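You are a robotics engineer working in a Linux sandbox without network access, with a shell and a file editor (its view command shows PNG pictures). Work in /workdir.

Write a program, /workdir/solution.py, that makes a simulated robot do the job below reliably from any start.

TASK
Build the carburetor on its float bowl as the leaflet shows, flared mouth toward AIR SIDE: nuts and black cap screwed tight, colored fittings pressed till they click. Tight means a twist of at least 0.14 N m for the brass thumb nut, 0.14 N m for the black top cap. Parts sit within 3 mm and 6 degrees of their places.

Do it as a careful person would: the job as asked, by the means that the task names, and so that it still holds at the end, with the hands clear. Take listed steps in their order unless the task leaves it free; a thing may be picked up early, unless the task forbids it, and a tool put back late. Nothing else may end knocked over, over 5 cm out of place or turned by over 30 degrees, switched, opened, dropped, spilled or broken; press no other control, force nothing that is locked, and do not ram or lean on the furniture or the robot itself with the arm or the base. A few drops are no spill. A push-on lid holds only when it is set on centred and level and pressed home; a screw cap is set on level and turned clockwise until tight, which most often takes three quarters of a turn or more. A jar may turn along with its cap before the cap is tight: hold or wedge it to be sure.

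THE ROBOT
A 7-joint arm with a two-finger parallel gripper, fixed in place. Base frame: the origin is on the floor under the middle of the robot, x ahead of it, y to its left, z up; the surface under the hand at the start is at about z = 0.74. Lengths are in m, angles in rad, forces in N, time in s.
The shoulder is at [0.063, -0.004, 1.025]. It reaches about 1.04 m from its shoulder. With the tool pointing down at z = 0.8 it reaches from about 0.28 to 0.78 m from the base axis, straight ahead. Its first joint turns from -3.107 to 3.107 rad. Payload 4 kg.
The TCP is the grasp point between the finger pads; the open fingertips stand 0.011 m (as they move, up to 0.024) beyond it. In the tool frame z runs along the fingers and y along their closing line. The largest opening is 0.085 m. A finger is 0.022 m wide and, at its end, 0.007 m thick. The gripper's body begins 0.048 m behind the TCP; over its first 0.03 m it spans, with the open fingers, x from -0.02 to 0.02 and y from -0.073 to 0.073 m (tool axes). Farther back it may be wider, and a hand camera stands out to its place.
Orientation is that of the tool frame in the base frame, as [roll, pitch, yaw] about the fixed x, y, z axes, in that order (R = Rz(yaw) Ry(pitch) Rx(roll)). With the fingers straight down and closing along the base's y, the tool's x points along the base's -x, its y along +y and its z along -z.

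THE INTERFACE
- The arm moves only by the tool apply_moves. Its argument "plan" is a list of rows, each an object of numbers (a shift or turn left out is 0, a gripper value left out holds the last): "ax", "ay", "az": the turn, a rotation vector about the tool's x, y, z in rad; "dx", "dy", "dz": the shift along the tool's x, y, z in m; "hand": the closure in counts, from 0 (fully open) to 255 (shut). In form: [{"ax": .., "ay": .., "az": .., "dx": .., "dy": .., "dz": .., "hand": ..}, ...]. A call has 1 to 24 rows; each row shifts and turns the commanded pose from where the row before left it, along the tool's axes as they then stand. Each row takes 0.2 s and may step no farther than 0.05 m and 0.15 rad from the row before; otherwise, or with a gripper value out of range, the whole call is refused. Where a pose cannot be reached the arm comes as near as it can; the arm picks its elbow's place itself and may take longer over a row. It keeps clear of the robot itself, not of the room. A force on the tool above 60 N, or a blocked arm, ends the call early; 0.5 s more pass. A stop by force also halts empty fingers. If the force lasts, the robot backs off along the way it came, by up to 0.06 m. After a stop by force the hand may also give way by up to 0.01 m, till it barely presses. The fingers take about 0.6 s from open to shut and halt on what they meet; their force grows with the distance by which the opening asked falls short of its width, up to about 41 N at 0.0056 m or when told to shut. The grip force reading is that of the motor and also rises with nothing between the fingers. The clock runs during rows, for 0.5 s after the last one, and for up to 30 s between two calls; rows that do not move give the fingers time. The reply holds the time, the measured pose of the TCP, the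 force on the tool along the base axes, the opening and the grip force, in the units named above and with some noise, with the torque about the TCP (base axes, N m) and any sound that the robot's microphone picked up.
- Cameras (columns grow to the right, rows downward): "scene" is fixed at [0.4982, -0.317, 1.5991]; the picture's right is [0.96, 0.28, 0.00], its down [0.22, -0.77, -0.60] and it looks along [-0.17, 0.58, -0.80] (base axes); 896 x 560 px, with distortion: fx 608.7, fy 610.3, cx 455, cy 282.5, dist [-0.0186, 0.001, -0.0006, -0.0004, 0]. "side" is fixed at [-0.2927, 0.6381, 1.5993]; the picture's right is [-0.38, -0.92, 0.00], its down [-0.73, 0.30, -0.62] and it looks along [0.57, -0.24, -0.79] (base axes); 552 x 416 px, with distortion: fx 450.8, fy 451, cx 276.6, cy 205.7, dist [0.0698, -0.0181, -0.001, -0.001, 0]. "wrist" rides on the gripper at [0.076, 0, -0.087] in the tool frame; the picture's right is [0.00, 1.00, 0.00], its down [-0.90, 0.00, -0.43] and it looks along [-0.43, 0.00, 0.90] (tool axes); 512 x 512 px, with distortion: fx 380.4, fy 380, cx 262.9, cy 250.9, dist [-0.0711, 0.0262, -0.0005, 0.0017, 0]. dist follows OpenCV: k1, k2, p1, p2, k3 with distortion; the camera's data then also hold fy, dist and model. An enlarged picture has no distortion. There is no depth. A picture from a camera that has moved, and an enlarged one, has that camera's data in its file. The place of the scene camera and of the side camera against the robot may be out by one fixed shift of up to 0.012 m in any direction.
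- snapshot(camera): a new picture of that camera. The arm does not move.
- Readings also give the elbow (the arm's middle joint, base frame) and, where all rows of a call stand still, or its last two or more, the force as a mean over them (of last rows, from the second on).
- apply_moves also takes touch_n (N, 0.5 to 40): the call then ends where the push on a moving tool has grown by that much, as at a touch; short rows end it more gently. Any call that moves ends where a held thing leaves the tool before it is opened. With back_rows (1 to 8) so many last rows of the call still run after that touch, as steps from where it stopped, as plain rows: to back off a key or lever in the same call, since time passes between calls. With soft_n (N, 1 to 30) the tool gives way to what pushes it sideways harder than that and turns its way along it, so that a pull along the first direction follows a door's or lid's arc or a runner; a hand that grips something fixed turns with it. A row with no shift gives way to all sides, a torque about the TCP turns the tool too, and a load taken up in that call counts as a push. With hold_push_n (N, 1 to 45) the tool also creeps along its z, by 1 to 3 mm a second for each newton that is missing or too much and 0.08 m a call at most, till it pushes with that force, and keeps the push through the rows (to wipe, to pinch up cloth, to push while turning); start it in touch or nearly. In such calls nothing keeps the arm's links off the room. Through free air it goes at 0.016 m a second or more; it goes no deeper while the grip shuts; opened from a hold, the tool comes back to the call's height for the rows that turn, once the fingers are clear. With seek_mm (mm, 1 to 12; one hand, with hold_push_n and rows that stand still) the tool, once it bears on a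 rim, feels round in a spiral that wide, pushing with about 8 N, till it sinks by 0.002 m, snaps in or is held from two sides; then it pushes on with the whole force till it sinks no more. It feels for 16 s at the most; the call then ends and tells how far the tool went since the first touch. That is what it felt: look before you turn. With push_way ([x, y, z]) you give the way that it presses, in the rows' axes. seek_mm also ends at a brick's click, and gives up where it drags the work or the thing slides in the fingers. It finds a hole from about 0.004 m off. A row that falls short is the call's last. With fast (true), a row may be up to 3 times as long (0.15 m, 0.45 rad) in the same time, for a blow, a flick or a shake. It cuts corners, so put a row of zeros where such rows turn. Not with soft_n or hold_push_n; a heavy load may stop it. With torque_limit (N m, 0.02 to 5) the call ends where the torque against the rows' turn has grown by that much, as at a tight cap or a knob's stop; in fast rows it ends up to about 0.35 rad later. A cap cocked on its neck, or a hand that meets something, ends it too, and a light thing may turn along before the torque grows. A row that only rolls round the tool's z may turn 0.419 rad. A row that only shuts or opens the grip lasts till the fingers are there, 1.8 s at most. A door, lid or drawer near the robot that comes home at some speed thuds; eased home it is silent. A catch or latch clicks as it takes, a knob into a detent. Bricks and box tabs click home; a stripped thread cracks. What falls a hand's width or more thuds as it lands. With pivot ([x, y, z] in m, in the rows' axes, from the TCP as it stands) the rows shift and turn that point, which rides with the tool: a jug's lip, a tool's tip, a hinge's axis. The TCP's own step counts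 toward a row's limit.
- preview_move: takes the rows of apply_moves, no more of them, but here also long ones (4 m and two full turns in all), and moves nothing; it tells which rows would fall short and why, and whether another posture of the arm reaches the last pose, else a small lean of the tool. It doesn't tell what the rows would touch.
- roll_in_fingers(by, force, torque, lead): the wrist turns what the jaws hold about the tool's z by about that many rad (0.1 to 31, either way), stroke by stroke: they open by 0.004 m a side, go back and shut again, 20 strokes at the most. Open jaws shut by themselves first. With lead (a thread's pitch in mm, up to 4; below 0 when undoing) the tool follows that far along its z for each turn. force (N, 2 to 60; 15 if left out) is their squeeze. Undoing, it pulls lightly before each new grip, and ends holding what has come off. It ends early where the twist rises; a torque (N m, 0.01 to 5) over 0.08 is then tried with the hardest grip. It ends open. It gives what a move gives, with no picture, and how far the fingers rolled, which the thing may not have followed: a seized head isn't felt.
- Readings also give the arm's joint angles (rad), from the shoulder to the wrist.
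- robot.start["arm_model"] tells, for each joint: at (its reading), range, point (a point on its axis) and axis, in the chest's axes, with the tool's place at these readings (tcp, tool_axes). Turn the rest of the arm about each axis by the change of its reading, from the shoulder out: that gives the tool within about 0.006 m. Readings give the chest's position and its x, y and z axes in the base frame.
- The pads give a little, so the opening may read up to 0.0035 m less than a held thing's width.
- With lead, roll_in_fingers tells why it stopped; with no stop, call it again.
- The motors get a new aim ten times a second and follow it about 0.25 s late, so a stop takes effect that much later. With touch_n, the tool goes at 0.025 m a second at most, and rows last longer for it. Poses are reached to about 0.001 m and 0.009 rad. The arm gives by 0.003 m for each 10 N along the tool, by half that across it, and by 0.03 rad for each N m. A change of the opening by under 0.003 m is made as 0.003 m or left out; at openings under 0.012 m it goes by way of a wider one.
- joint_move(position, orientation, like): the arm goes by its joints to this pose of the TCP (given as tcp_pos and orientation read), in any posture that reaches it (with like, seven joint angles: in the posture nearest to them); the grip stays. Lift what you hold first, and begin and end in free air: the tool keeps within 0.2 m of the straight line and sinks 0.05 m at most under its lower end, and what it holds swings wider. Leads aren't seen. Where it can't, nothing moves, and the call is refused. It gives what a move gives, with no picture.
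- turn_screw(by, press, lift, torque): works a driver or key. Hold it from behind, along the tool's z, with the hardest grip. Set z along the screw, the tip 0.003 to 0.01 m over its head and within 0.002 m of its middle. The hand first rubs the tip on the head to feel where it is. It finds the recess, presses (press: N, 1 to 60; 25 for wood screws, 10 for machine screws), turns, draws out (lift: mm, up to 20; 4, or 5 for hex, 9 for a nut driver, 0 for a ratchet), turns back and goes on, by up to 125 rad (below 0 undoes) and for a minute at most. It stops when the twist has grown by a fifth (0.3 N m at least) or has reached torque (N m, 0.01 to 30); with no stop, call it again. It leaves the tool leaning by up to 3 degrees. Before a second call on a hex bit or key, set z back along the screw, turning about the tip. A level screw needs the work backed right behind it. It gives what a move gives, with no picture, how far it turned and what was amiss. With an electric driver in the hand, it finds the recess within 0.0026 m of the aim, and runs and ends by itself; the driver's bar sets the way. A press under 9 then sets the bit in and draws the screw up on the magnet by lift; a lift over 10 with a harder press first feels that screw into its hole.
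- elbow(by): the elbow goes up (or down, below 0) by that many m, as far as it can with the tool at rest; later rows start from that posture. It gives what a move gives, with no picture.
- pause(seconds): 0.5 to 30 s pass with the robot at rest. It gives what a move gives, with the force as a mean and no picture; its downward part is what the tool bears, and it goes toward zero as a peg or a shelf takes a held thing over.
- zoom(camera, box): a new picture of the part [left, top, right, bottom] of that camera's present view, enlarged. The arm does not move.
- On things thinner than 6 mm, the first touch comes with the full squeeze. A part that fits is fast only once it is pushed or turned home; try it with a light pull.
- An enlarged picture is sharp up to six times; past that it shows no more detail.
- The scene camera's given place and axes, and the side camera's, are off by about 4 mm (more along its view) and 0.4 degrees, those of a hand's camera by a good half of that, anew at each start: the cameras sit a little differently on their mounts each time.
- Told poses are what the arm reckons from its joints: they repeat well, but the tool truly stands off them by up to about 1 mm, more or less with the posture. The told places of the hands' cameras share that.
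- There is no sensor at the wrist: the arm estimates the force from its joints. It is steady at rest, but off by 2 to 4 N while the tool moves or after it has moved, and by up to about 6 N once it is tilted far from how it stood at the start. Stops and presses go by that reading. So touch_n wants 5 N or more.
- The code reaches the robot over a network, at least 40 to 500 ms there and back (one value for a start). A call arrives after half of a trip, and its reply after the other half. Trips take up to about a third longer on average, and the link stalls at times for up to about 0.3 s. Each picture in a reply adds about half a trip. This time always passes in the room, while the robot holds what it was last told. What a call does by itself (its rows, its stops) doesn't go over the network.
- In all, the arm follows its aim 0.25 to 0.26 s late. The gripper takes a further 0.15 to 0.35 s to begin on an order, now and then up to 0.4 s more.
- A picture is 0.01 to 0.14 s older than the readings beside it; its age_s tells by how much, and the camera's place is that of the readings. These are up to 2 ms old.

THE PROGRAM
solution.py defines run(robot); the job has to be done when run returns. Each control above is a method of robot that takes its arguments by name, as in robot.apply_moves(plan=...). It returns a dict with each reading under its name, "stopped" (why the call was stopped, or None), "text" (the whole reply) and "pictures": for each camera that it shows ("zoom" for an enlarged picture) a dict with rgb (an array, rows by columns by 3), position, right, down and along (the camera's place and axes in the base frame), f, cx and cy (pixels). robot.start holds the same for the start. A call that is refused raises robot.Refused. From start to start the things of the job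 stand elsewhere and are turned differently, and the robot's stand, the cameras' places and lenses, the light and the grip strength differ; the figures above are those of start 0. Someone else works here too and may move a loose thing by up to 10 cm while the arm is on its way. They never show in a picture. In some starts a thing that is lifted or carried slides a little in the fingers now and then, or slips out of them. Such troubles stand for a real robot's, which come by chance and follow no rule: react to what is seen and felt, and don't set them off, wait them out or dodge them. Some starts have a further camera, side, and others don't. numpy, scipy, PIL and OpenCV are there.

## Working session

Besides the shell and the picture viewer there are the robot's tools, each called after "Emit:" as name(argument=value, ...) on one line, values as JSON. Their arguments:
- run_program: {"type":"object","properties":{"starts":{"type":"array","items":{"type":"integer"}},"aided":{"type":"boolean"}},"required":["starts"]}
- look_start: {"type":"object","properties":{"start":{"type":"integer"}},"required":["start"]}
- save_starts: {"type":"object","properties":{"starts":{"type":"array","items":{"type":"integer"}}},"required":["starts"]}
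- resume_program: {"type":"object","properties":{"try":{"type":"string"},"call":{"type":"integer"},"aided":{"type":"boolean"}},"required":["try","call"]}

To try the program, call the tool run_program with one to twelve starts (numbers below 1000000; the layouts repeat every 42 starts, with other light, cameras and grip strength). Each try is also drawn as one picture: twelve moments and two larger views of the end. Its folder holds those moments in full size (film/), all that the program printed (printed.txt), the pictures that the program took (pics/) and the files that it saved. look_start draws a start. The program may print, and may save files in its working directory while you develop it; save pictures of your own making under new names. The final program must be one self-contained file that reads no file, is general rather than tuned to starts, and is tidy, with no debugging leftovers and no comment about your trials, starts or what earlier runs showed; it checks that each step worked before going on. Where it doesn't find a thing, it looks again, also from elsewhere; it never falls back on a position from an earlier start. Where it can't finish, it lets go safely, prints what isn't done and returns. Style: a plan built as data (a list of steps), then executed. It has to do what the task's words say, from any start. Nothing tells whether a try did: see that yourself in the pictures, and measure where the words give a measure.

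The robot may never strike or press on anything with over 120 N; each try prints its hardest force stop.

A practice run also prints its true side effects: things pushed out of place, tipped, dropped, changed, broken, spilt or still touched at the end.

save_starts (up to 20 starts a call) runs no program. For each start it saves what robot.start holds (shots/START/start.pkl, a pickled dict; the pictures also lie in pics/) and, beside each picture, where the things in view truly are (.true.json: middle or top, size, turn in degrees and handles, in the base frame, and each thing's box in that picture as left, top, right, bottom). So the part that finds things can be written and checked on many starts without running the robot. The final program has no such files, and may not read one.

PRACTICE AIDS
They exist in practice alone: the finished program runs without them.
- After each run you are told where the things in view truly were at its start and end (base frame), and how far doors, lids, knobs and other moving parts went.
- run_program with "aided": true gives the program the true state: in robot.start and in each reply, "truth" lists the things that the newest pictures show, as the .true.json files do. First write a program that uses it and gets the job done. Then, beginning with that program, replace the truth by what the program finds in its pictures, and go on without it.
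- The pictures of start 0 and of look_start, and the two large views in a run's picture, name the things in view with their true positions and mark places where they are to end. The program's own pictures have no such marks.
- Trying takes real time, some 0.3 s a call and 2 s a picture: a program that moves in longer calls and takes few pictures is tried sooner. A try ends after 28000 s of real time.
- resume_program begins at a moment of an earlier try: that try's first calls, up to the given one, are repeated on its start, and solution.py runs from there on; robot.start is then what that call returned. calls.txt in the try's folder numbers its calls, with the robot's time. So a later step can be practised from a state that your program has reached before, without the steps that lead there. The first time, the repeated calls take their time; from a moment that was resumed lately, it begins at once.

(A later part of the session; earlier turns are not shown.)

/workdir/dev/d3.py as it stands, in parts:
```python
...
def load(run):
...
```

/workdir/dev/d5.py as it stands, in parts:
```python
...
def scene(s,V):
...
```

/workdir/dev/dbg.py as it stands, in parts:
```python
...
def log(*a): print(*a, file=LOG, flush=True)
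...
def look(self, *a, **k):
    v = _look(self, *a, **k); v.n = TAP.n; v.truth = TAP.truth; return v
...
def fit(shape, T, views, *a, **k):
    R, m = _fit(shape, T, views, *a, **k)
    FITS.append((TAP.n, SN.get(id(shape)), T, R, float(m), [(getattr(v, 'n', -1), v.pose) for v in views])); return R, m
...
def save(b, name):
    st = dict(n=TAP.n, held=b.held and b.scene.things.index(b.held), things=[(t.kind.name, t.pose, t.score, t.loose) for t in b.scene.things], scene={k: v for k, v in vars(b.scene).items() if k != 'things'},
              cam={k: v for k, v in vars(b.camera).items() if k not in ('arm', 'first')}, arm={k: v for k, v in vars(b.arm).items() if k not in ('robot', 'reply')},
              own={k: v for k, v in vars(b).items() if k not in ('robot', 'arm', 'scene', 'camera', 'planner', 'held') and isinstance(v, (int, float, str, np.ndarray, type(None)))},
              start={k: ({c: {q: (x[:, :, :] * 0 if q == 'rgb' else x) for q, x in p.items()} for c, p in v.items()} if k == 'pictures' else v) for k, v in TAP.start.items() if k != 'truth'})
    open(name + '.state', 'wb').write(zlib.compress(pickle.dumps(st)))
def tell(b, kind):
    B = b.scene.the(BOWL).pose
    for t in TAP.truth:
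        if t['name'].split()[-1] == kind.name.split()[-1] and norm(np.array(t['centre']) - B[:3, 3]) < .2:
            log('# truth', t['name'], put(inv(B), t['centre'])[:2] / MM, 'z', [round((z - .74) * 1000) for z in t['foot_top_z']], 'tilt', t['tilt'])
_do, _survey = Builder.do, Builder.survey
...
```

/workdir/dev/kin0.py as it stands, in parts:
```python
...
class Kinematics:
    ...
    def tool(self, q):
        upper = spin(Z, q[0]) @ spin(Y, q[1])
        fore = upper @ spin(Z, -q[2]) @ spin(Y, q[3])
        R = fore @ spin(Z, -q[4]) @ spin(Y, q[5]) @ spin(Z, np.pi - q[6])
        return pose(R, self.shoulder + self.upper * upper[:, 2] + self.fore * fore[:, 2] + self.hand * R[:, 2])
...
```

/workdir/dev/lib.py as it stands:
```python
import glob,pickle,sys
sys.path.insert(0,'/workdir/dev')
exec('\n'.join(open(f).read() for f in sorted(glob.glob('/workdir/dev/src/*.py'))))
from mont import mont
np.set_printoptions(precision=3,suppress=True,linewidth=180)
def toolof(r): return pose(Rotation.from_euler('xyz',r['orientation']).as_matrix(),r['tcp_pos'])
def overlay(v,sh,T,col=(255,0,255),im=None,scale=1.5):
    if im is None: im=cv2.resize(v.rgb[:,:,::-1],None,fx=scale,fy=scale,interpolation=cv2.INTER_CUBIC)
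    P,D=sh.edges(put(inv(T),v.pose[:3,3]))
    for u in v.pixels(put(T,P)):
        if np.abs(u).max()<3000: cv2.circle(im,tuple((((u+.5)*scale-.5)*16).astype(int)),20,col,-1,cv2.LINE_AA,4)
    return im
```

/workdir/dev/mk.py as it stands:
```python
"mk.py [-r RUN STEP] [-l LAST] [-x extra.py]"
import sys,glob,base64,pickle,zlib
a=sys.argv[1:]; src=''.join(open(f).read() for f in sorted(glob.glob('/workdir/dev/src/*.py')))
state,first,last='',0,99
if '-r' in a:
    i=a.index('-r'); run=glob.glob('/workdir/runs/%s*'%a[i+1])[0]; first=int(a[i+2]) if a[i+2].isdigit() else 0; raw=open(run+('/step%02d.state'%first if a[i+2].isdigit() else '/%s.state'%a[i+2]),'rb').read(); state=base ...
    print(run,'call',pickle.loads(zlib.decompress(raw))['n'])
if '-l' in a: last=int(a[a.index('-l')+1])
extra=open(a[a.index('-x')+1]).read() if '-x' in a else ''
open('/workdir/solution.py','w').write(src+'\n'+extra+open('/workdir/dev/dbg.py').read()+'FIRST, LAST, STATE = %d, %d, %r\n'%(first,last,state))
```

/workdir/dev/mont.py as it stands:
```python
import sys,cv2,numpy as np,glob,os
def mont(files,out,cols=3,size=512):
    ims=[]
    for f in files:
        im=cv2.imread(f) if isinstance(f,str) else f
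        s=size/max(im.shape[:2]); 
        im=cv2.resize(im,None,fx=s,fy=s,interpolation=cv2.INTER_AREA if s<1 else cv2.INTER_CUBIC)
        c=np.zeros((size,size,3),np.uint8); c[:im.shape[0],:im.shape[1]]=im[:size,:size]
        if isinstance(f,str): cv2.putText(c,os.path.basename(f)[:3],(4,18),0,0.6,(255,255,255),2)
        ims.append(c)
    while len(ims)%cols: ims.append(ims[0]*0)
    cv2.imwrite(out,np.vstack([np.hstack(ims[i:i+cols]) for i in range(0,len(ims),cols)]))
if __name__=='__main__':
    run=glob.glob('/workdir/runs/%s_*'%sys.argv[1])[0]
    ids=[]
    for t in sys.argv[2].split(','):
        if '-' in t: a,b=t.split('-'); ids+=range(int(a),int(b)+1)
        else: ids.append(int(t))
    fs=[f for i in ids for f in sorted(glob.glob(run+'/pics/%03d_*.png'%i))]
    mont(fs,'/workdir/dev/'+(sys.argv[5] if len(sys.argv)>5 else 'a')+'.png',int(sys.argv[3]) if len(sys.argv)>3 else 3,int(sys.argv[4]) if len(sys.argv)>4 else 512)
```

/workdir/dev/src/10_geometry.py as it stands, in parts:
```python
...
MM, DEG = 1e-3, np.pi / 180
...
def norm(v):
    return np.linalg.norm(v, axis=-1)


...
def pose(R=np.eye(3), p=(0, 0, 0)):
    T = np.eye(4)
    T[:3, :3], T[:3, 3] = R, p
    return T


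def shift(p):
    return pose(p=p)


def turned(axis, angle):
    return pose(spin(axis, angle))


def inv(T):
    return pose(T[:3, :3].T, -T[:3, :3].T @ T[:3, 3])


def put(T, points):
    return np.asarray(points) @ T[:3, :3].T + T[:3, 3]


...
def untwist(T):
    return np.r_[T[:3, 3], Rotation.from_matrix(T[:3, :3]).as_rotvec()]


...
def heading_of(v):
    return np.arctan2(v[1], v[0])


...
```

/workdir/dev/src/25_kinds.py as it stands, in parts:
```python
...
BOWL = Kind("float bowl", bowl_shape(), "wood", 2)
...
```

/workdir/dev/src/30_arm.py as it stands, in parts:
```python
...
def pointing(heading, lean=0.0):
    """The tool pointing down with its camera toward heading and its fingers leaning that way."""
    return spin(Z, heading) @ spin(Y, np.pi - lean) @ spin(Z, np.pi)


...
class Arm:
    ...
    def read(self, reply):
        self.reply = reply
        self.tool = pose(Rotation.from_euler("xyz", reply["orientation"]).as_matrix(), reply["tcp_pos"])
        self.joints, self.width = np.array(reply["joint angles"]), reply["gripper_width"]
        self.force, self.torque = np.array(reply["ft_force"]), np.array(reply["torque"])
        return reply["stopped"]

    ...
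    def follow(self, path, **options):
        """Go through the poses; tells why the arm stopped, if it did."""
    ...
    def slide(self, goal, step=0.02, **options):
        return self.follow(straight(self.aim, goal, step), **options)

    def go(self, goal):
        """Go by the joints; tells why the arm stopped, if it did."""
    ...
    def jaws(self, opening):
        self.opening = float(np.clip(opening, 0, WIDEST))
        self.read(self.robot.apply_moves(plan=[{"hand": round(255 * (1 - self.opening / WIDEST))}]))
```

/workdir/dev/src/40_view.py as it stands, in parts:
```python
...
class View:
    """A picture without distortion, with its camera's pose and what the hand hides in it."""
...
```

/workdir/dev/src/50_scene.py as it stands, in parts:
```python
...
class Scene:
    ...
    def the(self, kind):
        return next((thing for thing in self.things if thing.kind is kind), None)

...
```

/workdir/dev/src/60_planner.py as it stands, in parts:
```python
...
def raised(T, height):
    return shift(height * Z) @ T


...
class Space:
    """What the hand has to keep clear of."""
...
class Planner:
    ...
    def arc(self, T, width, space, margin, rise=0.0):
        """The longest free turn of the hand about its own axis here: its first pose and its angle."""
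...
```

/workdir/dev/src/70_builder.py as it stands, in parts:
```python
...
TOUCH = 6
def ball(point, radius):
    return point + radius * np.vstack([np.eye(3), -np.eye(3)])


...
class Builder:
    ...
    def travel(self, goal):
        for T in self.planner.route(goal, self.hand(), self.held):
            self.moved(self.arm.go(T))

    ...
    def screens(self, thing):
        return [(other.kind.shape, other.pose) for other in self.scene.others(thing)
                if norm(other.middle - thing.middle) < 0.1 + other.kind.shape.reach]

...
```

```bash
cd /workdir/dev; cat > v1.py <<'E'
from lib import *
import zlib,json
run=glob.glob('/workdir/runs/%s*'%sys.argv[1])[0]
st=pickle.loads(zlib.decompress(open(sorted(glob.glob(run+'/*.state'))[0],'rb').read())); B=st['things'][0][1]
for f in sorted(glob.glob(run+'/pics/*.json')):
    j=json.load(open(f)); n=int(f.split('/')[-1][:3])
    if n<int(sys.argv[2]) or 'true' in f: continue
    T=inv(B)@pose(np.array([j['right'],j['down'],j['along']]).T,j['position'])@inv(st['cam']['told'])
    print(n,np.round(T[:3,3]*1000,1),'yaw %.0f'%(heading_of(T[:3,0])/DEG),'tilt',np.round(T[:2,2]/DEG,1))
E
python3 v1.py 014 200; sed -n '/^  225/,/^  246/p' ../runs/014_start0/log.txt | cut -c1-150; python3 mont.py 014 204,217,232,242,257,272 6 300
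```

```text
202 [-203.5  -20.4   69. ] yaw -28 tilt [-25.3  13.4]
207 [-229.9 -100.4   37.2] yaw 27 tilt [44.1 22.8]
209 [-229.7 -100.5   26.5] yaw 28 tilt [44.  22.6]
217 [-205.4  -84.8  107. ] yaw 57 tilt [0.2 0.1]
220 [-230.5 -113.8  103.3] yaw -123 tilt [6.3 9.5]
223 [-213.8  -91.6  104.9] yaw 118 tilt [0.3 0. ]
226 [-212.8  -91.4   39.9] yaw 117 tilt [-0.4 -0.1]
230 [-212.5  -90.9   84.6] yaw 117 tilt [-0.5 -0.1]
235 [-64.7   0.4 129.6] yaw -131 tilt [-0.4 -0. ]
237 [-64.2  -1.2 119. ] yaw -131 tilt [1.1 1.4]
240 [-64.7  -0.9 106.2] yaw -131 tilt [0.9 1. ]
243 [-66.2  -0.6 105.6] yaw 109 tilt [0.5 1.3]
249 [-63.9  -0.9 103.9] yaw 121 tilt [0.6 0.7]
254 [-64.   -1.1 103.9] yaw 121 tilt [0.7 1. ]
259 [-63.8  -1.4 102.6] yaw 121 tilt [0.9 0.5]
265 [-63.5  -1.8 102.7] yaw 121 tilt [1.  0.9]
270 [-63.2  -2.5 103.5] yaw 121 tilt [0.8 1.1]
276 [-62.9  -2.9 104.7] yaw 121 tilt [1.  0.4]
281 [-62.4  -3.9 104.5] yaw 121 tilt [1.2 0.5]
286 [-63.1  -2.3 104.6] yaw 121 tilt [0.9 0.8]
292 [-64.2  -0.8 105.6] yaw 120 tilt [0.8 0.7]
297 [-64.   -1.2 105.5] yaw 120 tilt [1.  0.9]
303 [-64.4  -0.9 106.9] yaw 121 tilt [0.8 1.3]
308 [-64.2  -0.8 106.2] yaw 121 tilt [0.9 0.8]
313 [-69.4   9.5 111.1] yaw 120 tilt [0.3 3.3]
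319 [-64.3  -0.6 104.5] yaw 121 tilt [0.7 0.8]
324 [-63.9  -0.3 102.2] yaw -179 tilt [1.1 0.9]
  225 apply {'hold_push_n': 4, 'torque_limit': 0.25, 'n': 11} z=102.2 F=[-3.8 -0.9  3.1] tz=0.130 w=22.0 g=41  
  226 apply {'n': 1, 'hand': 168} z=102.2 F=[-2.   1.4 -0.3] tz=0.120 w=28.8 g=0  
# nut (0.97, 4.77) [(0.804, 34.0, 0)]
  228 apply {'n': 15} z=103.0 F=[-2.2  1.7 -0.4] tz=0.050 w=28.8 g=0  
  229 apply {'n': 1, 'hand': 255} z=103.4 F=[-1.3 -1.9  0.2] tz=0.060 w=22.0 g=41  
  230 apply {'hold_push_n': 4, 'torque_limit': 0.25, 'n': 11} z=102.8 F=[-4.7 -7.4  2.3] tz=0.170 w=22.0 g=41  
  231 apply {'n': 1, 'hand': 168} z=102.9 F=[-1.3  1.   0.4] tz=0.130 w=28.8 g=0  
# nut (0.99, 4.39) [(0.804, -88.0, 0)]
  233 apply {'n': 15} z=104.6 F=[-0.4 -1.1  0.1] tz=0.070 w=28.8 g=0  
  234 apply {'n': 1, 'hand': 255} z=104.6 F=[-0.8 -3.8  2.1] tz=0.090 w=21.6 g=41  
  235 apply {'hold_push_n': 4, 'torque_limit': 0.25, 'n': 11} z=104.2 F=[-7.4 -9.7  7.4] tz=0.070 w=21.6 g=41  
  236 apply {'n': 1, 'hand': 168} z=104.2 F=[-0.6  0.7  3.9] tz=0.030 w=28.8 g=0  
# nut (0.99, 3.97) [(0.804, 156.0, 0)]
  238 apply {'n': 15} z=104.6 F=[-2.4 -2.8 -0.9] tz=0.180 w=29.2 g=2  
  239 apply {'n': 1, 'hand': 255} z=104.6 F=[-0.2 -6.6  1.4] tz=0.120 w=22.0 g=41  
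  240 apply {'hold_push_n': 4, 'torque_limit': 0.25, 'n': 11} z=103.7 F=[-11.  -15.8   5.2] tz=0.050 w=21.6 g=40  
  241 apply {'n': 1, 'hand': 168} z=103.7 F=[-1.7  1.3  0.4] tz=0.000 w=28.8 g=0  
# nut (0.98, 3.84) [(0.803, 84.0, 0)]
  243 apply {'n': 15} z=105.0 F=[-1.7 -4.7  0.5] tz=0.060 w=29.5 g=3  
  244 apply {'n': 1, 'hand': 255} z=105.2 F=[-2.  -9.6  1.2] tz=0.160 w=21.6 g=40  
  245 apply {'hold_push_n': 4, 'torque_limit': 0.25, 'n': 11} z=103.9 F=[ -9.6 -17.5   3.2] tz=0.130 w=21.6 g=41  
  246 apply {'n': 1, 'hand': 168} z=103.9 F=[0.2 0.8 1.5] tz=0.110 w=28.8 g=0  
```

View /workdir/dev/a.png

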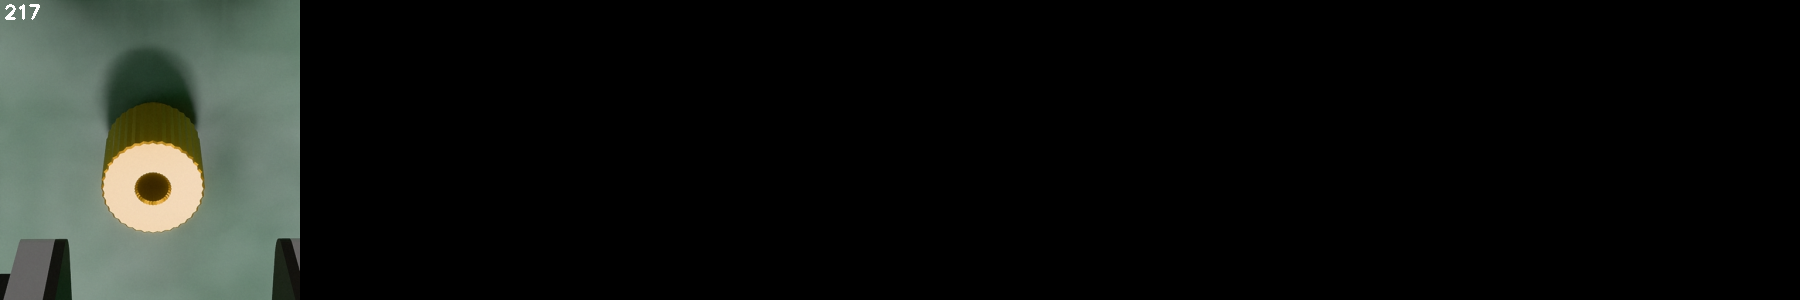

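```bash
cd /workdir/dev; cat > exp/mv1.py <<'E'
def experiment(b):
    arm = b.arm; B = b.scene.the(BOWL).pose
    H = pose(pointing(heading_of(B[:3, 1]) + 1), put(B, (-.064, 0, .2))); b.travel(H)
    def now():
        v = View(TAP.zoom(camera='wrist', box=[0, 0, 86, 86])['pictures']['zoom']); return v.told @ inv(b.camera.told)
    def rep(name, T): log('#', name, untwist(inv(T) @ now()) / np.repeat((MM, DEG), 3), 'tcp', untwist(inv(T) @ arm.tool) / np.repeat((MM, DEG), 3))
    def rows(r, n, **k): arm.read(TAP.apply_moves(plan=[r] * n, **k))
    rep('jump', H); T = now()
    rows({'dx': .0002}, 10); rep('10x0.2', T); T = now()
    for k in range(4): rows({'dy': .0003}, 1); rep('1x0.3', T)
    T = now(); rows({'az': .14, 'dz': .0002}, 15); rep('turn+3dz', T @ turned(Z, 2.1)); T = now()
    rows({'az': -.14}, 15); rep('back', T @ turned(Z, -2.1)); T = now()
    rows({'az': .4}, 5); rep('turn', T @ turned(Z, 2)); T = now()
    rows({'az': -.4}, 5); rep('back', T @ turned(Z, -2))
    for k in range(4):
        arm.aim = now(); arm.slide(H @ turned(Z, 2)); rep('slide there', H @ turned(Z, 2))
        arm.aim = now(); arm.slide(H); rep('slide back', H)
    for k in range(2):
        arm.go(H @ turned(Z, 2)); rep('jump there', H @ turned(Z, 2)); arm.go(H); rep('jump back', H)
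    for k in range(3): arm.go(H @ shift(.0004 * (k + 1) * X)); rep('jump small', H)
E
python3 mk.py -r 014 4 -x exp/mv1.py
```

```text
/workdir/runs/014_start0 call 154
```

Emit:
resume_program(try="013_start0", call=154, aided=true)

```text
start 0: the program ran to its end; ended at 486 s after 64 calls; force stops 0; side effects: none; picture: runs/015_start0/film.png
truly, at the start (base frame, m): black float middle [0.199, 0.536, 0.752], turned -26.0 degrees; black float middle [0.05, 0.708, 0.752], turned -46.0 degrees; green bowl gasket middle [0.071, 0.537, 0.755], turned -45.0 degrees; carburetor body middle [0.216, 0.371, 0.779], turned -81.0 degrees; throttle slide middle [0.566, 0.161, 0.769], turned 58.0 degrees; brass jet needle middle [0.553, 0.298, 0.778], turned -45.0 degrees; slide spring middle [0.381, 0.256, 0.752], turned 115.0 degrees; brass thumb nut middle [0.269, 0.567, 0.751], turned 107.0 degrees; brass thumb nut middle [0.182, 0.668, 0.751], turned -107.0 degrees; black top cap middle [0.617, 0.038, 0.758], turned -176.0 degrees; red cable boot middle [0.482, 0.135, 0.748], turned -155.0 degrees; blue choke plunger middle [0.341, 0.217, 0.748], turned -100.0 degrees; yellow vent cap middle [0.636, 0.212, 0.773], turned -45.0 degrees; white fuel inlet middle [0.679, 0.17, 0.779], turned -45.0 degrees
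truly, at the end (base frame, m): green bowl gasket middle [0.435, 0.414, 0.793], turned -45.0 degrees; carburetor body middle [0.434, 0.412, 0.834], turned -45.0 degrees; throttle slide middle [0.566, 0.161, 0.769], turned 58.0 degrees; brass jet needle middle [0.553, 0.298, 0.778], turned -45.0 degrees; slide spring middle [0.381, 0.256, 0.752], turned 115.0 degrees; brass thumb nut middle [0.269, 0.567, 0.751], turned 107.0 degrees; brass thumb nut middle [0.182, 0.668, 0.751], turned -107.0 degrees; black top cap middle [0.617, 0.038, 0.758], turned -176.0 degrees; red cable boot middle [0.482, 0.135, 0.748], turned -155.0 degrees; blue choke plunger middle [0.341, 0.217, 0.748], turned -100.0 degrees; yellow vent cap middle [0.636, 0.212, 0.773], turned -45.0 degrees; white fuel inlet middle [0.679, 0.17, 0.779], turned -45.0 degrees; carburetor leaflet middle [0.438, 0.718, 0.873], turned -44.0 degrees; tip-up leaflet middle [0.761, 0.4, 0.873], turned 135.0 degrees
```

```bash
cd /workdir/runs/015_start0; grep '^#\|Error\|REF' log.txt | cut -c1-160
```

```text
# jump [ 0.4 -0.5 -0.4 -0.3 -0.1 -0.1] tcp [-0.1 -0.2 -0.5 -0.3  0.  -0.1]
# 10x0.2 [ 2.   0.1  0.8  0.  -0.   0. ] tcp [ 1.7  0.2  0.8 -0.   0.1 -0. ]
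# 1x0.3 [-0.   0.1  0.  -0.   0.  -0. ] tcp [-0.4  0.2  0.  -0.   0.1 -0. ]
# 1x0.3 [ 0.2  1.1  0.1 -0.   0.   0. ] tcp [-0.4  1.3 -0.1 -0.   0.1 -0. ]
# 1x0.3 [ 0.3  1.1  0.  -0.   0.   0. ] tcp [-0.4  1.2  0.  -0.   0.1 -0. ]
# 1x0.3 [ 0.2  1.1  0.  -0.   0.   0. ] tcp [-0.4  1.2  0.  -0.   0.1 -0. ]
# turn+3dz [ 0.7  0.1  2.9 -0.1 -0.3  0.2] tcp [ 1.   0.1  2.9 -0.1 -0.4  0. ]
# back [ 0.5 -0.2 -0.8 -0.3 -0.1  0.1] tcp [-0.9 -0.2 -0.5 -0.2 -0.1 -0. ]
# turn [ 0.6  0.7  0.7  0.1 -0.1  0.1] tcp [ 0.3  0.7  0.5  0.1 -0.2  0.2]
# back [ 0.5  0.1 -0.3  0.3  0.1 -0.1] tcp [ 0.4  0.4 -0.3  0.2  0.2 -0.3]
# slide there [-0.   1.   0.4  0.1  0.1 -0. ] tcp [ 0.4  0.8 -0.1  0.1  0.1  0. ]
# slide back [ 0.8  0.3  0.3 -0.1 -0.2  0.2] tcp [ 0.2  0.7  0.1 -0.2 -0.2  0. ]
# slide there [-0.1  0.8  0.4 -0.  -0.1 -0.4] tcp [-0.3  0.5  0.   0.1 -0.2 -0.3]
# slide back [ 0.5  0.7 -0.3 -0.2 -0.   0.2] tcp [-0.2  0.7 -0.4 -0.2 -0.   0. ]
# slide there [ 0.  -0.7  0.1  0.3 -0.  -0.4] tcp [ 0.5 -0.8 -0.4  0.3 -0.1 -0.2]
# slide back [ 1.   0.4  0.2  0.2 -0.4  0.4] tcp [ 0.   0.   0.3  0.4 -0.3  0.3]
# slide there [ 0.3  1.1  0.2  0.4 -0.2 -0.2] tcp [ 0.6  1.3 -0.1  0.4 -0.2 -0.4]
# slide back [ 0.5 -0.3 -0.  -0.2 -0.2  0.3] tcp [-0.5 -0.5  0.  -0.2 -0.2  0.1]
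# jump there [-0.1  0.   0.3 -0.2 -0.1 -0. ] tcp [-0.2  0.4  0.1 -0.1 -0.1 -0.1]
# jump back [ 0.3  0.   0.1 -0.1 -0.1  0.3] tcp [-0.3 -0.2 -0.2 -0.2 -0.1  0.2]
# jump there [-0.4 -0.   0.7  0.1 -0.1  0.1] tcp [-0.5  0.3  0.3  0.1 -0.1  0. ]
# jump back [ 0.2 -0.   0.2 -0.2 -0.2  0.1] tcp [-0.3 -0.1  0.  -0.2 -0.2  0. ]
# jump small [ 1.5  0.2  0.2 -0.2 -0.2  0.1] tcp [-0.2 -0.1  0.  -0.2 -0.2  0. ]
# jump small [ 1.5  0.   0.3 -0.2 -0.2  0.1] tcp [ 0.8  0.2  0.  -0.2 -0.2  0. ]
# jump small [ 1.4  0.   0.3 -0.2 -0.2  0.1] tcp [ 0.8  0.2  0.  -0.2 -0.2  0. ]
```

```bash
cd /workdir/dev; cat > exp/nut2.py <<'E'
def nutz(b, part, seat):
    aim = b.arm.aim; v = b.camera.look(put(seat, ball(.02 * Z, .03))); off = (v.tool - aim)[:3, 3] / MM; b.arm.aim = aim
    res = []
    for dz in (0, 3, 6):
        T, m = fit(part.kind.shape, raised(seat, dz * MM), [v], (.3, .3, 5, .3, .3, 0), screens=b.screens(part))
        res.append((round(float(m), 2), round(float((T - seat)[2, 3] / MM), 2)))
    t = [t for t in TAP.truth if t['name'].split()[-1] == part.kind.name.split()[-1] and norm(np.array(t['centre'][:2]) - seat[:2, 3]) < .01]
    log('# nut', max(res), [(x['foot_top_z'][0], x['yaw'], x['tilt']) for x in t], 'off', off)
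    return max(res)[1] * MM
def experiment(self):
    arm, part, seat = self.arm, self.held, self.seat_
    arm.slide(raised(seat @ self.hold, -3 * MM), 1.5 * MM, touch_n=TOUCH)
    h = nutz(self, part, seat)
    first, angle = self.planner.arc(arm.aim, self.grip, Space(self.scene, part), 2 * MM)
    first = pose(pointing(heading_of(first[:3, 0])), (*seat[:2, 3], first[2, 3])); rel = first[2, 3] - h
    angle = 110 * DEG
    for stroke in range(30):
        count = 10; start = first.copy(); start[2, 3] = rel + h
        stopped = arm.follow([raised(start @ turned(Z, angle * (k + 1) / count), -(1.5 if stroke < 2 else .4) * MM * (k + 1) / count) for k in range(count)], torque_limit=0.25)
        if stopped and h < 1.5 * MM: break
        arm.jaws(self.grip + 7 * MM)
        h = nutz(self, part, seat) if stroke % 3 == 0 or stopped else h - .3 * MM
        start[2, 3] = rel + h
        arm.slide(start)
        arm.jaws(0)
    save(self, 'tight')
    for k in range(14):
        arm.follow([arm.aim @ turned(Z, 3 * DEG)] * 4); nutz(self, part, seat); log('# hand yaw %.1f' % (heading_of(arm.tool[:3, 0]) / DEG), arm.torque * 100)
    log(arm.reply['text'])
E
python3 mk.py -r 014 line202 -x exp/nut2.py
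```

```text
/workdir/runs/014_start0 call 202
```

Emit:
resume_program(try="014_start0", call=202, aided=true)

```text
start 0: the program ran to its end; ended at 716 s after 118 calls; force stops 0; side effects: carb nut0 is still touched; picture: runs/016_start0/film.png
truly, at the start (base frame, m): black float middle [0.199, 0.536, 0.752], turned -26.0 degrees; black float middle [0.05, 0.708, 0.752], turned -46.0 degrees; green bowl gasket middle [0.071, 0.537, 0.755], turned -45.0 degrees; carburetor body middle [0.216, 0.371, 0.779], turned -81.0 degrees; throttle slide middle [0.566, 0.161, 0.769], turned 58.0 degrees; brass jet needle middle [0.553, 0.298, 0.778], turned -45.0 degrees; slide spring middle [0.381, 0.256, 0.752], turned 115.0 degrees; brass thumb nut middle [0.269, 0.567, 0.751], turned 107.0 degrees; brass thumb nut middle [0.182, 0.668, 0.751], turned -107.0 degrees; black top cap middle [0.617, 0.038, 0.758], turned -176.0 degrees; red cable boot middle [0.482, 0.135, 0.748], turned -155.0 degrees; blue choke plunger middle [0.341, 0.217, 0.748], turned -100.0 degrees; yellow vent cap middle [0.636, 0.212, 0.773], turned -45.0 degrees; white fuel inlet middle [0.679, 0.17, 0.779], turned -45.0 degrees
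truly, at the end (base frame, m): green bowl gasket middle [0.435, 0.414, 0.794], turned -45.0 degrees; carburetor body middle [0.434, 0.412, 0.834], turned -45.0 degrees; throttle slide middle [0.566, 0.161, 0.769], turned 58.0 degrees; brass jet needle middle [0.553, 0.298, 0.778], turned -45.0 degrees; slide spring middle [0.381, 0.256, 0.752], turned 115.0 degrees; brass thumb nut middle [0.39, 0.459, 0.815], turned -79.0 degrees; brass thumb nut middle [0.182, 0.668, 0.751], turned -107.0 degrees; black top cap middle [0.617, 0.038, 0.758], turned -176.0 degrees; red cable boot middle [0.482, 0.135, 0.748], turned -155.0 degrees; blue choke plunger middle [0.341, 0.217, 0.748], turned -100.0 degrees; yellow vent cap middle [0.636, 0.212, 0.773], turned -45.0 degrees; white fuel inlet middle [0.679, 0.17, 0.779], turned -45.0 degrees; carburetor leaflet middle [0.438, 0.718, 0.873], turned -44.0 degrees; tip-up leaflet middle [0.761, 0.4, 0.873], turned 135.0 degrees
```

```bash
cd /workdir/runs/016_start0; grep -v "'hand'\|'n': 14}" log.txt | cut -c1-150
```

```text
# nut (0.94, 5.83) [(0.806, -85.0, 0)] off [-0.5  0.4 -0.2]
  205 apply {'torque_limit': 0.25, 'n': 10} z=105.0 F=[-1.  -3.   0.9] tz=0.160 w=22.0 g=40  
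# nut (0.98, 6.04) [(0.806, 176.0, 0)] off [-0.2  0.   1. ]
  210 apply {'torque_limit': 0.25, 'n': 10} z=105.6 F=[-0.9 -3.2  1.6] tz=-0.040 w=22.0 g=40  
  214 apply {'torque_limit': 0.25, 'n': 10} z=105.3 F=[-1.4 -3.1  0.9] tz=0.030 w=22.0 g=41  
  218 apply {'torque_limit': 0.25, 'n': 10} z=105.7 F=[-1.8 -2.8  0.6] tz=0.080 w=21.6 g=41  
# nut (0.99, 4.99) [(0.805, -153.0, 0)] off [-0.5  0.5  1.1]
  223 apply {'torque_limit': 0.25, 'n': 10} z=105.7 F=[-0.8 -1.1  1.9] tz=0.090 w=21.6 g=40  
  227 apply {'torque_limit': 0.25, 'n': 10} z=104.9 F=[-1.3 -1.1  1.4] tz=0.030 w=21.6 g=41  
  231 apply {'torque_limit': 0.25, 'n': 10} z=105.5 F=[-1.5 -2.4  0.2] tz=0.130 w=21.6 g=41  
# nut (0.99, 4.11) [(0.804, -124.0, 0)] off [-0.5  0.5  2. ]
  236 apply {'torque_limit': 0.25, 'n': 10} z=105.9 F=[-2.2 -0.8  0. ] tz=0.110 w=22.0 g=40  
  240 apply {'torque_limit': 0.25, 'n': 10} z=105.5 F=[-2.  -0.7  0.1] tz=0.050 w=22.0 g=41  
  244 apply {'torque_limit': 0.25, 'n': 10} z=105.5 F=[-1.1  0.3  0.1] tz=0.060 w=22.0 g=41 stopped in row 6: the torque grew by the amount asked 
# nut (0.99, 2.87) [(0.803, -37.0, 0)] off [-0.7  0.5 -0.2]
  247 apply {'n': 7} z=101.7 F=[-1.7  1.2  1.5] tz=0.050 w=28.8 g=0  
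  249 apply {'torque_limit': 0.25, 'n': 10} z=101.4 F=[-2.4 -1.3 -0.2] tz=0.090 w=21.6 g=41  
  253 apply {'torque_limit': 0.25, 'n': 10} z=101.8 F=[-0.7 -0.5  0.8] tz=0.110 w=22.0 g=41  
  257 apply {'torque_limit': 0.25, 'n': 10} z=101.5 F=[-2.  -1.3  1. ] tz=0.090 w=22.0 g=41  
# nut (1.0, 2.54) [(0.802, -8.0, 0)] off [-0.6  0.4  0.1]
  262 apply {'torque_limit': 0.25, 'n': 10} z=101.3 F=[-1.6 -0.5  0.9] tz=0.090 w=22.0 g=41  
  266 apply {'torque_limit': 0.25, 'n': 10} z=101.8 F=[-0.5 -1.6 -0.1] tz=0.110 w=22.0 g=41  
  270 apply {'torque_limit': 0.25, 'n': 10} z=102.0 F=[-2.2 -2.3  0.5] tz=0.100 w=22.0 g=41  
# nut (0.99, 1.8) [(0.801, 22.0, 0)] off [-0.5  0.5  1. ]
  275 apply {'torque_limit': 0.25, 'n': 10} z=102.1 F=[-0.6 -1.1  0.5] tz=0.100 w=21.6 g=41  
  279 apply {'torque_limit': 0.25, 'n': 10} z=101.7 F=[-2.6 -2.  -0.2] tz=0.090 w=21.6 g=41  
  283 apply {'torque_limit': 0.25, 'n': 10} z=101.4 F=[-1.5 -2.6 -1.1] tz=0.110 w=21.6 g=41  
# nut (1.0, 0.89) [(0.8, 53.0, 0)] off [-0.7  0.1  2.1]
  288 apply {'torque_limit': 0.25, 'n': 10} z=101.5 F=[-0.7 -3.7 -0.4] tz=0.120 w=21.6 g=41  
  292 apply {'torque_limit': 0.25, 'n': 10} z=102.2 F=[-2.2 -1.  -0.2] tz=-0.110 w=21.6 g=41 stopped in row 5: the torque grew by the amount asked 
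  293 apply {'n': 4} z=102.2 F=[-0.2 -0.3  0.6] tz=0.220 w=22.0 g=41  
# nut (0.99, -0.12) [(0.8, -78.0, 0)] off [-0.2  0.2  0. ]
# hand yaw 151.7 [29. -7. 22.]
  295 apply {'n': 4} z=102.1 F=[-0.4  0.2  0.2] tz=0.270 w=22.0 g=41  
# nut (0.98, -0.15) [(0.8, -78.0, 0)] off [-0.2  0.4 -0.1]
# hand yaw 148.7 [ 4. -3. 27.]
  297 apply {'n': 4} z=102.1 F=[-2.1  1.6 -0.9] tz=0.210 w=22.0 g=41  
# nut (0.98, 0.01) [(0.8, -78.0, 0)] off [-0.6  0.7  0. ]
# hand yaw 145.5 [ -3. -23.  21.]
  299 apply {'n': 4} z=102.1 F=[0.2 0.7 0. ] tz=0.160 w=22.0 g=40  
# nut (0.98, 0.11) [(0.8, -78.0, 0)] off [-0.1  0.2 -0.1]
# hand yaw 142.5 [-18.  24.  16.]
  301 apply {'n': 4} z=102.0 F=[-1.9  1.   0.2] tz=0.190 w=21.6 g=41  
# nut (0.99, -0.11) [(0.8, -78.0, 0)] off [ 0.   0.3 -0.3]
# hand yaw 139.6 [  8. -27.  19.]
  303 apply {'n': 4} z=102.0 F=[-1.9  2.6  1. ] tz=0.270 w=21.6 g=41  
# nut (0.99, -0.45) [(0.8, -78.0, 0)] off [-0.1  0.6 -0.4]
# hand yaw 136.8 [-42.  -6.  27.]
  305 apply {'n': 4} z=102.0 F=[-1.4  1.  -0.5] tz=0.260 w=21.6 g=41  
# nut (0.98, -0.35) [(0.8, -78.0, 0)] off [-0.1  0.6 -0.3]
# hand yaw 133.6 [  5. -24.  26.]
  307 apply {'n': 4} z=102.0 F=[-2.2  1.5  2.4] tz=0.290 w=21.6 g=40  
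# nut (0.99, 0.09) [(0.8, -79.0, 0)] off [-0.1  0.8 -0.4]
# hand yaw 130.9 [-18. -14.  29.]
  309 apply {'n': 4} z=101.9 F=[-2.   1.2  1.6] tz=0.340 w=22.0 g=41  
# nut (0.98, -0.22) [(0.8, -79.0, 0)] off [ 0.2  0.4 -0.5]
# hand yaw 127.6 [-17.  -8.  34.]
  311 apply {'n': 4} z=101.9 F=[-2.1  1.4  1.8] tz=0.150 w=22.0 g=41  
# nut (0.99, -0.24) [(0.8, -79.0, 0)] off [-0.   1.  -0.5]
# hand yaw 124.6 [-19.  -6.  15.]
  313 apply {'n': 4} z=101.8 F=[-0.8  1.9  1.3] tz=0.130 w=22.0 g=41  
# nut (0.97, -0.43) [(0.8, -79.0, 0)] off [ 0.1  0.3 -0.7]
# hand yaw 121.5 [-29.   8.  13.]
  315 apply {'n': 4} z=101.8 F=[-1.6  0.2  1. ] tz=0.150 w=22.0 g=41  
# nut (0.98, 0.2) [(0.8, -79.0, 0)] off [ 0.3  0.3 -0.4]
# hand yaw 118.5 [ -9. -20.  15.]
  317 apply {'n': 4} z=101.8 F=[-3.1  1.4 -0.5] tz=0.040 w=21.6 g=41  
# nut (0.98, 0.04) [(0.8, -79.0, 0)] off [ 0.2  0.9 -0.7]
# hand yaw 115.5 [  6. -52.   4.]
  319 apply {'n': 4} z=101.8 F=[-0.1  0.3  0.4] tz=0.060 w=21.6 g=41  
# nut (0.99, -0.02) [(0.8, -79.0, 0)] off [ 0.5  0.3 -0.7]
# hand yaw 112.4 [-14.  -4.   6.]
time: 715.1
tcp_pos: [0.3895, 0.4596, 0.8418]
orientation: [3.142, 0.004, 1.962]
ft_force: [-0.1, 0.3, 0.4]
mean force: [-0.85, 0.39, 0.66]
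torque: [-0.14, -0.04, 0.06]
gripper_width: 0.0216
grasp_force: 40.9
joint angles: [1.087, 0.801, 0.258, 1.347, -0.213, 1.023, 1.169]
elbow: [0.2061, 0.2659, 1.317]
joints allow a turn about the tool's z of: [4.712, -2.618]
chest position: [0.0002, -0.0001, 1.0247]
chest axes: [[1.0, 0.0, 0.0], [0.0, 1.0, 0.0], [0.0, 0.0, 1.0]]
cpu 2 calls 320
```

```bash
cd /workdir && ls && ls dev dev/src dev/exp 2>/dev/null && wc -l dev/src/*.py && cat dev/src/00*.py dev/src/10_geometry.py
```

```text
dev
pics
runs
shots
solution.py
start0
dev:
a.png
b.png
base0.py
bowlfit.pkl
colours.pkl
d1.py
d2.py
d3.py
d4.py
d5.py
dbg.py
dims.py
exp
g1.py
g2.py
g3.py
g4.py
kin0.py
lib.py
mk.py
mont.py
o1.txt
o2.txt
ortho.py
s1.py
sheet.py
sheet0.png
sheet1.png
sheet2.png
src
t1.py
t2.py
t3.py
t4.py
tri.py
truth.py
v1.py
vis0.py

dev/exp:
data1.py
grip1.py
model1.py
model2.py
mv1.py
nut1.py
nut2.py
step1.py
step2.py

dev/src:
10_geometry.py
20_shapes.py
25_kinds.py
30_arm.py
40_view.py
50_scene.py
60_planner.py
70_builder.py
  239 dev/src/10_geometry.py
  123 dev/src/20_shapes.py
  104 dev/src/25_kinds.py
  126 dev/src/30_arm.py
  190 dev/src/40_view.py
  205 dev/src/50_scene.py
  280 dev/src/60_planner.py
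  346 dev/src/70_builder.py
 1613 total
"""Builds the carburetor on its float bowl, step by step as the leaflet shows.

The parts are found by colour and outline in the hand camera's pictures and
measured by fitting their edges. Each is gripped, stood upright if need be,
measured again in the fingers, and then set in, pressed or screwed home.
Shapes are given in mm; everything else is in m, rad and N.
"""
from copy import copy
from dataclasses import dataclass, field
from functools import cache, cached_property
from itertools import chain, islice, product

import cv2
import numpy as np
from scipy import ndimage
from scipy.spatial import ConvexHull, cKDTree
from scipy.spatial.transform import Rotation

MM, DEG = 1e-3, np.pi / 180
X, Y, Z = np.eye(3)


class Trouble(Exception):
    """Something did not go as it should."""


# ---------------------------------------------------------------- geometry

def norm(v):
    return np.linalg.norm(v, axis=-1)


def unit(v):
    return np.asarray(v, float) / (norm(v)[..., None] + 1e-12)


def wrap(angle):
    return (angle + np.pi) % (2 * np.pi) - np.pi


def between(u, v):
    return np.arccos(np.clip((unit(u) * unit(v)).sum(-1), -1, 1))


def spin(axis, angle):
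    return Rotation.from_rotvec(np.asarray(angle, float)[..., None] * axis).as_matrix()


def pose(R=np.eye(3), p=(0, 0, 0)):
    T = np.eye(4)
    T[:3, :3], T[:3, 3] = R, p
    return T


def shift(p):
    return pose(p=p)


def turned(axis, angle):
    return pose(spin(axis, angle))


def inv(T):
    return pose(T[:3, :3].T, -T[:3, :3].T @ T[:3, 3])


def put(T, points):
    return np.asarray(points) @ T[:3, :3].T + T[:3, 3]


def twist(x):
    """The pose of a shift x[:3] and a rotation vector x[3:]."""
    return pose(Rotation.from_rotvec(x[3:]).as_matrix(), x[:3])


def untwist(T):
    return np.r_[T[:3, 3], Rotation.from_matrix(T[:3, :3]).as_rotvec()]


def level(heading):
    return np.array([np.cos(heading), np.sin(heading), 0])


def heading_of(v):
    return np.arctan2(v[1], v[0])


def circle(axis, count):
    """Unit vectors all round an axis."""
    a = unit(np.cross(axis, X if abs(axis[0]) < 0.8 else Y))
    angles = (np.arange(count)[:, None] + 0.5) * 2 * np.pi / count
    return a * np.cos(angles) + np.cross(axis, a) * np.sin(angles)


def grid(*axes):
    return np.stack(np.meshgrid(*axes, indexing="ij"), -1).reshape(-1, len(axes))


class Shape:
    """A thing as coloured cones, blocks and thin plates, with its sharp edges."""

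    def __init__(self):
        self.cones, self.blocks, self.plates, self.spots, self.ways = [], [], [], [], []

    def ring(self, centre, radius, axis=Z):
        out = circle(axis, 12 + 2 * round(radius))
        self.spots.append((centre + radius * out) * MM)
        self.ways.append(np.cross(axis, out))
        return self

    def line(self, *corners):
        for a, b in zip(np.array(corners, float), np.array(corners[1:], float)):
            count = 2 + round(norm(b - a) / 5)
            self.spots.append((a + (b - a) * (np.arange(count)[:, None] + 1) / (count + 1)) * MM)
            self.ways.append(np.tile(unit(b - a), (count, 1)))
        return self

    def frame(self, x, y, z):
        return self.line((x, y, z), (-x, y, z), (-x, -y, z), (x, -y, z), (x, y, z))

    def cone(self, colour, a, b, ra, rb, outlined=True):
        self.cones.append((np.array(a) * MM, np.array(b) * MM, ra * MM, rb * MM, colour, outlined))
        return self

    def block(self, colour, a, b):
        self.blocks.append((np.minimum(a, b) * MM, np.maximum(a, b) * MM, colour))
        return self

    def plate(self, colour, *corners):
        self.plates.append((np.array(corners) * MM, colour))
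        return self

    def lathe(self, colour, *profile, at=(0, 0), outlined=True):
        """A turned piece from (radius, height) pairs, bottom first."""
        for (ra, za), (rb, zb) in zip(profile, profile[1:]):
            if zb > za:
                self.cone(colour, (*at, za), (*at, zb), ra, rb, outlined and zb - za > 2.5)
        return self

    def rings(self, *profile, at=(0, 0)):
        for radius, z in profile:
            self.ring((*at, z), radius)
        return self

    def edges(self, eye):
        """Points and directions of the edges and outlines as seen from eye."""
        spots, ways = list(self.spots), list(self.ways)
        for a, b, ra, rb, _, outlined in self.cones:
            length, axis = norm(b - a), unit(b - a)
            height = (eye - a) @ axis
            out = eye - a - height * axis
            cos = (ra + (rb - ra) * height / length) / (norm(out) + 1e-9)
            if not outlined or abs(cos) > 0.9:
                continue
            count = 3 + round(length / (2.5 * MM))
            along = (np.arange(count)[:, None] + 1) / (count + 1)
            for side in (-1, 1):
                w = cos * unit(out) + side * np.sqrt(1 - cos ** 2) * np.cross(axis, unit(out))
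                p, q = a + ra * w, b + rb * w
                spots.append(p + (q - p) * along)
                ways.append(np.tile(unit(q - p), (count, 1)))
        spots, ways = np.vstack(spots), np.vstack(ways)
        shown = ~self.hides(spots, eye)
        return spots[shown], ways[shown]

    def hides(self, points, eye, skin=0.15 * MM):
        """Which of the points this shape hides from eye."""
        ray, hit = eye - points, np.zeros(len(points), bool)
        with np.errstate(all="ignore"):
            for low, high, _ in self.blocks:
                t0, t1 = (low + skin - points) / ray, (high - skin - points) / ray
                hit |= np.maximum(np.minimum(t0, t1).max(1), 0) < np.minimum(np.maximum(t0, t1).min(1), 1)
            for corners, _ in self.plates:
                sides = np.roll(corners, -1, 0) - corners
                normal = np.cross(*sides[:2])
                t = (corners[0] - points) @ normal / (ray @ normal)
                inside = np.cross(sides, (points + t[:, None] * ray)[:, None] - corners) @ normal > 0
                hit |= (t > 0.002) & (t < 1) & inside.all(1)
            for a, b, ra, rb, _, _ in self.cones:
                length, axis = norm(b - a), unit(b - a)
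                height, rise = (points - a) @ axis, ray @ axis
                out, away = points - a - height[:, None] * axis, ray - rise[:, None] * axis
                t0, t1 = -height / rise, (length - height) / rise
                first, last = np.maximum(np.minimum(t0, t1), 0), np.minimum(np.maximum(t0, t1), 1)
                nearest = np.clip(-(out * away).sum(1) / (away * away).sum(1), first, last)
                for t in (first, last, nearest):
                    radius = ra + (rb - ra) * (height + t * rise) / length
                    hit |= (last - first > 1e-4) & (norm(out + t[:, None] * away) < radius - skin)
        return hit

    @cached_property
    def solids(self):
        """The corners and the colour of each convex piece."""
        pieces = [(grid(*zip(low, high)), colour) for low, high, colour in self.blocks] + self.plates
        for a, b, ra, rb, colour, _ in self.cones:
            out = circle(unit(b - a), 16)
            pieces.append((np.vstack([a + ra * out, b + rb * out]), colour))
        return pieces

    @cached_property
    def corners(self):
        return np.vstack([corners for corners, _ in self.solids])

    @cached_property
    def colours(self):
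        return list(dict.fromkeys(colour for _, colour in self.solids))

    @cached_property
    def pieces(self):
        """For each piece that shows: its rows in corners, and the number of its colour."""
        ends = np.cumsum([len(corners) for corners, _ in self.solids])
        return [(slice(end - len(corners), end), 1 + self.colours.index(colour))
                for end, (corners, colour) in zip(ends, self.solids) if colour != "air"]

    @cached_property
    def middle(self):
        return (self.corners.min(0) + self.corners.max(0)) / 2

    @cached_property
    def reach(self):
        return norm(self.corners - self.middle).max()

    @cached_property
    def skin(self):
        """Points all over the surface."""
        gap, points = 4 * MM, []
        for low, high, _ in self.blocks:
            inside = grid(*(np.linspace(a, b, 2 + int((b - a) / gap)) for a, b in zip(low, high)))
            points.append(inside[((inside == low) | (inside == high)).any(1)])
        for corners, _ in self.plates:
            a, b, c, d = corners[[0, 1, 2, -1]]
            u, v = grid(*(np.linspace(0, 1, 2 + int(norm(side) / (1.5 * gap))) for side in (b - a, d - a))).T[..., None]
            points.append((a + u * (b - a)) * (1 - v) + (d + u * (c - d)) * v)
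        for a, b, ra, rb, _, _ in self.cones:
            out = circle(unit(b - a), 8 + int(7 * max(ra, rb) / gap))
            points += [a + (b - a) * t + (ra + (rb - ra) * t) * out
                       for t in np.linspace(0, 1, 2 + int(norm(b - a) / gap))]
            points += [end + r * t * out for end, r in ((a, ra), (b, rb)) for t in np.arange(0, 1, gap / r)]
        return np.vstack(points)cat: 'dev/src/00*.py': No such file or directory
```

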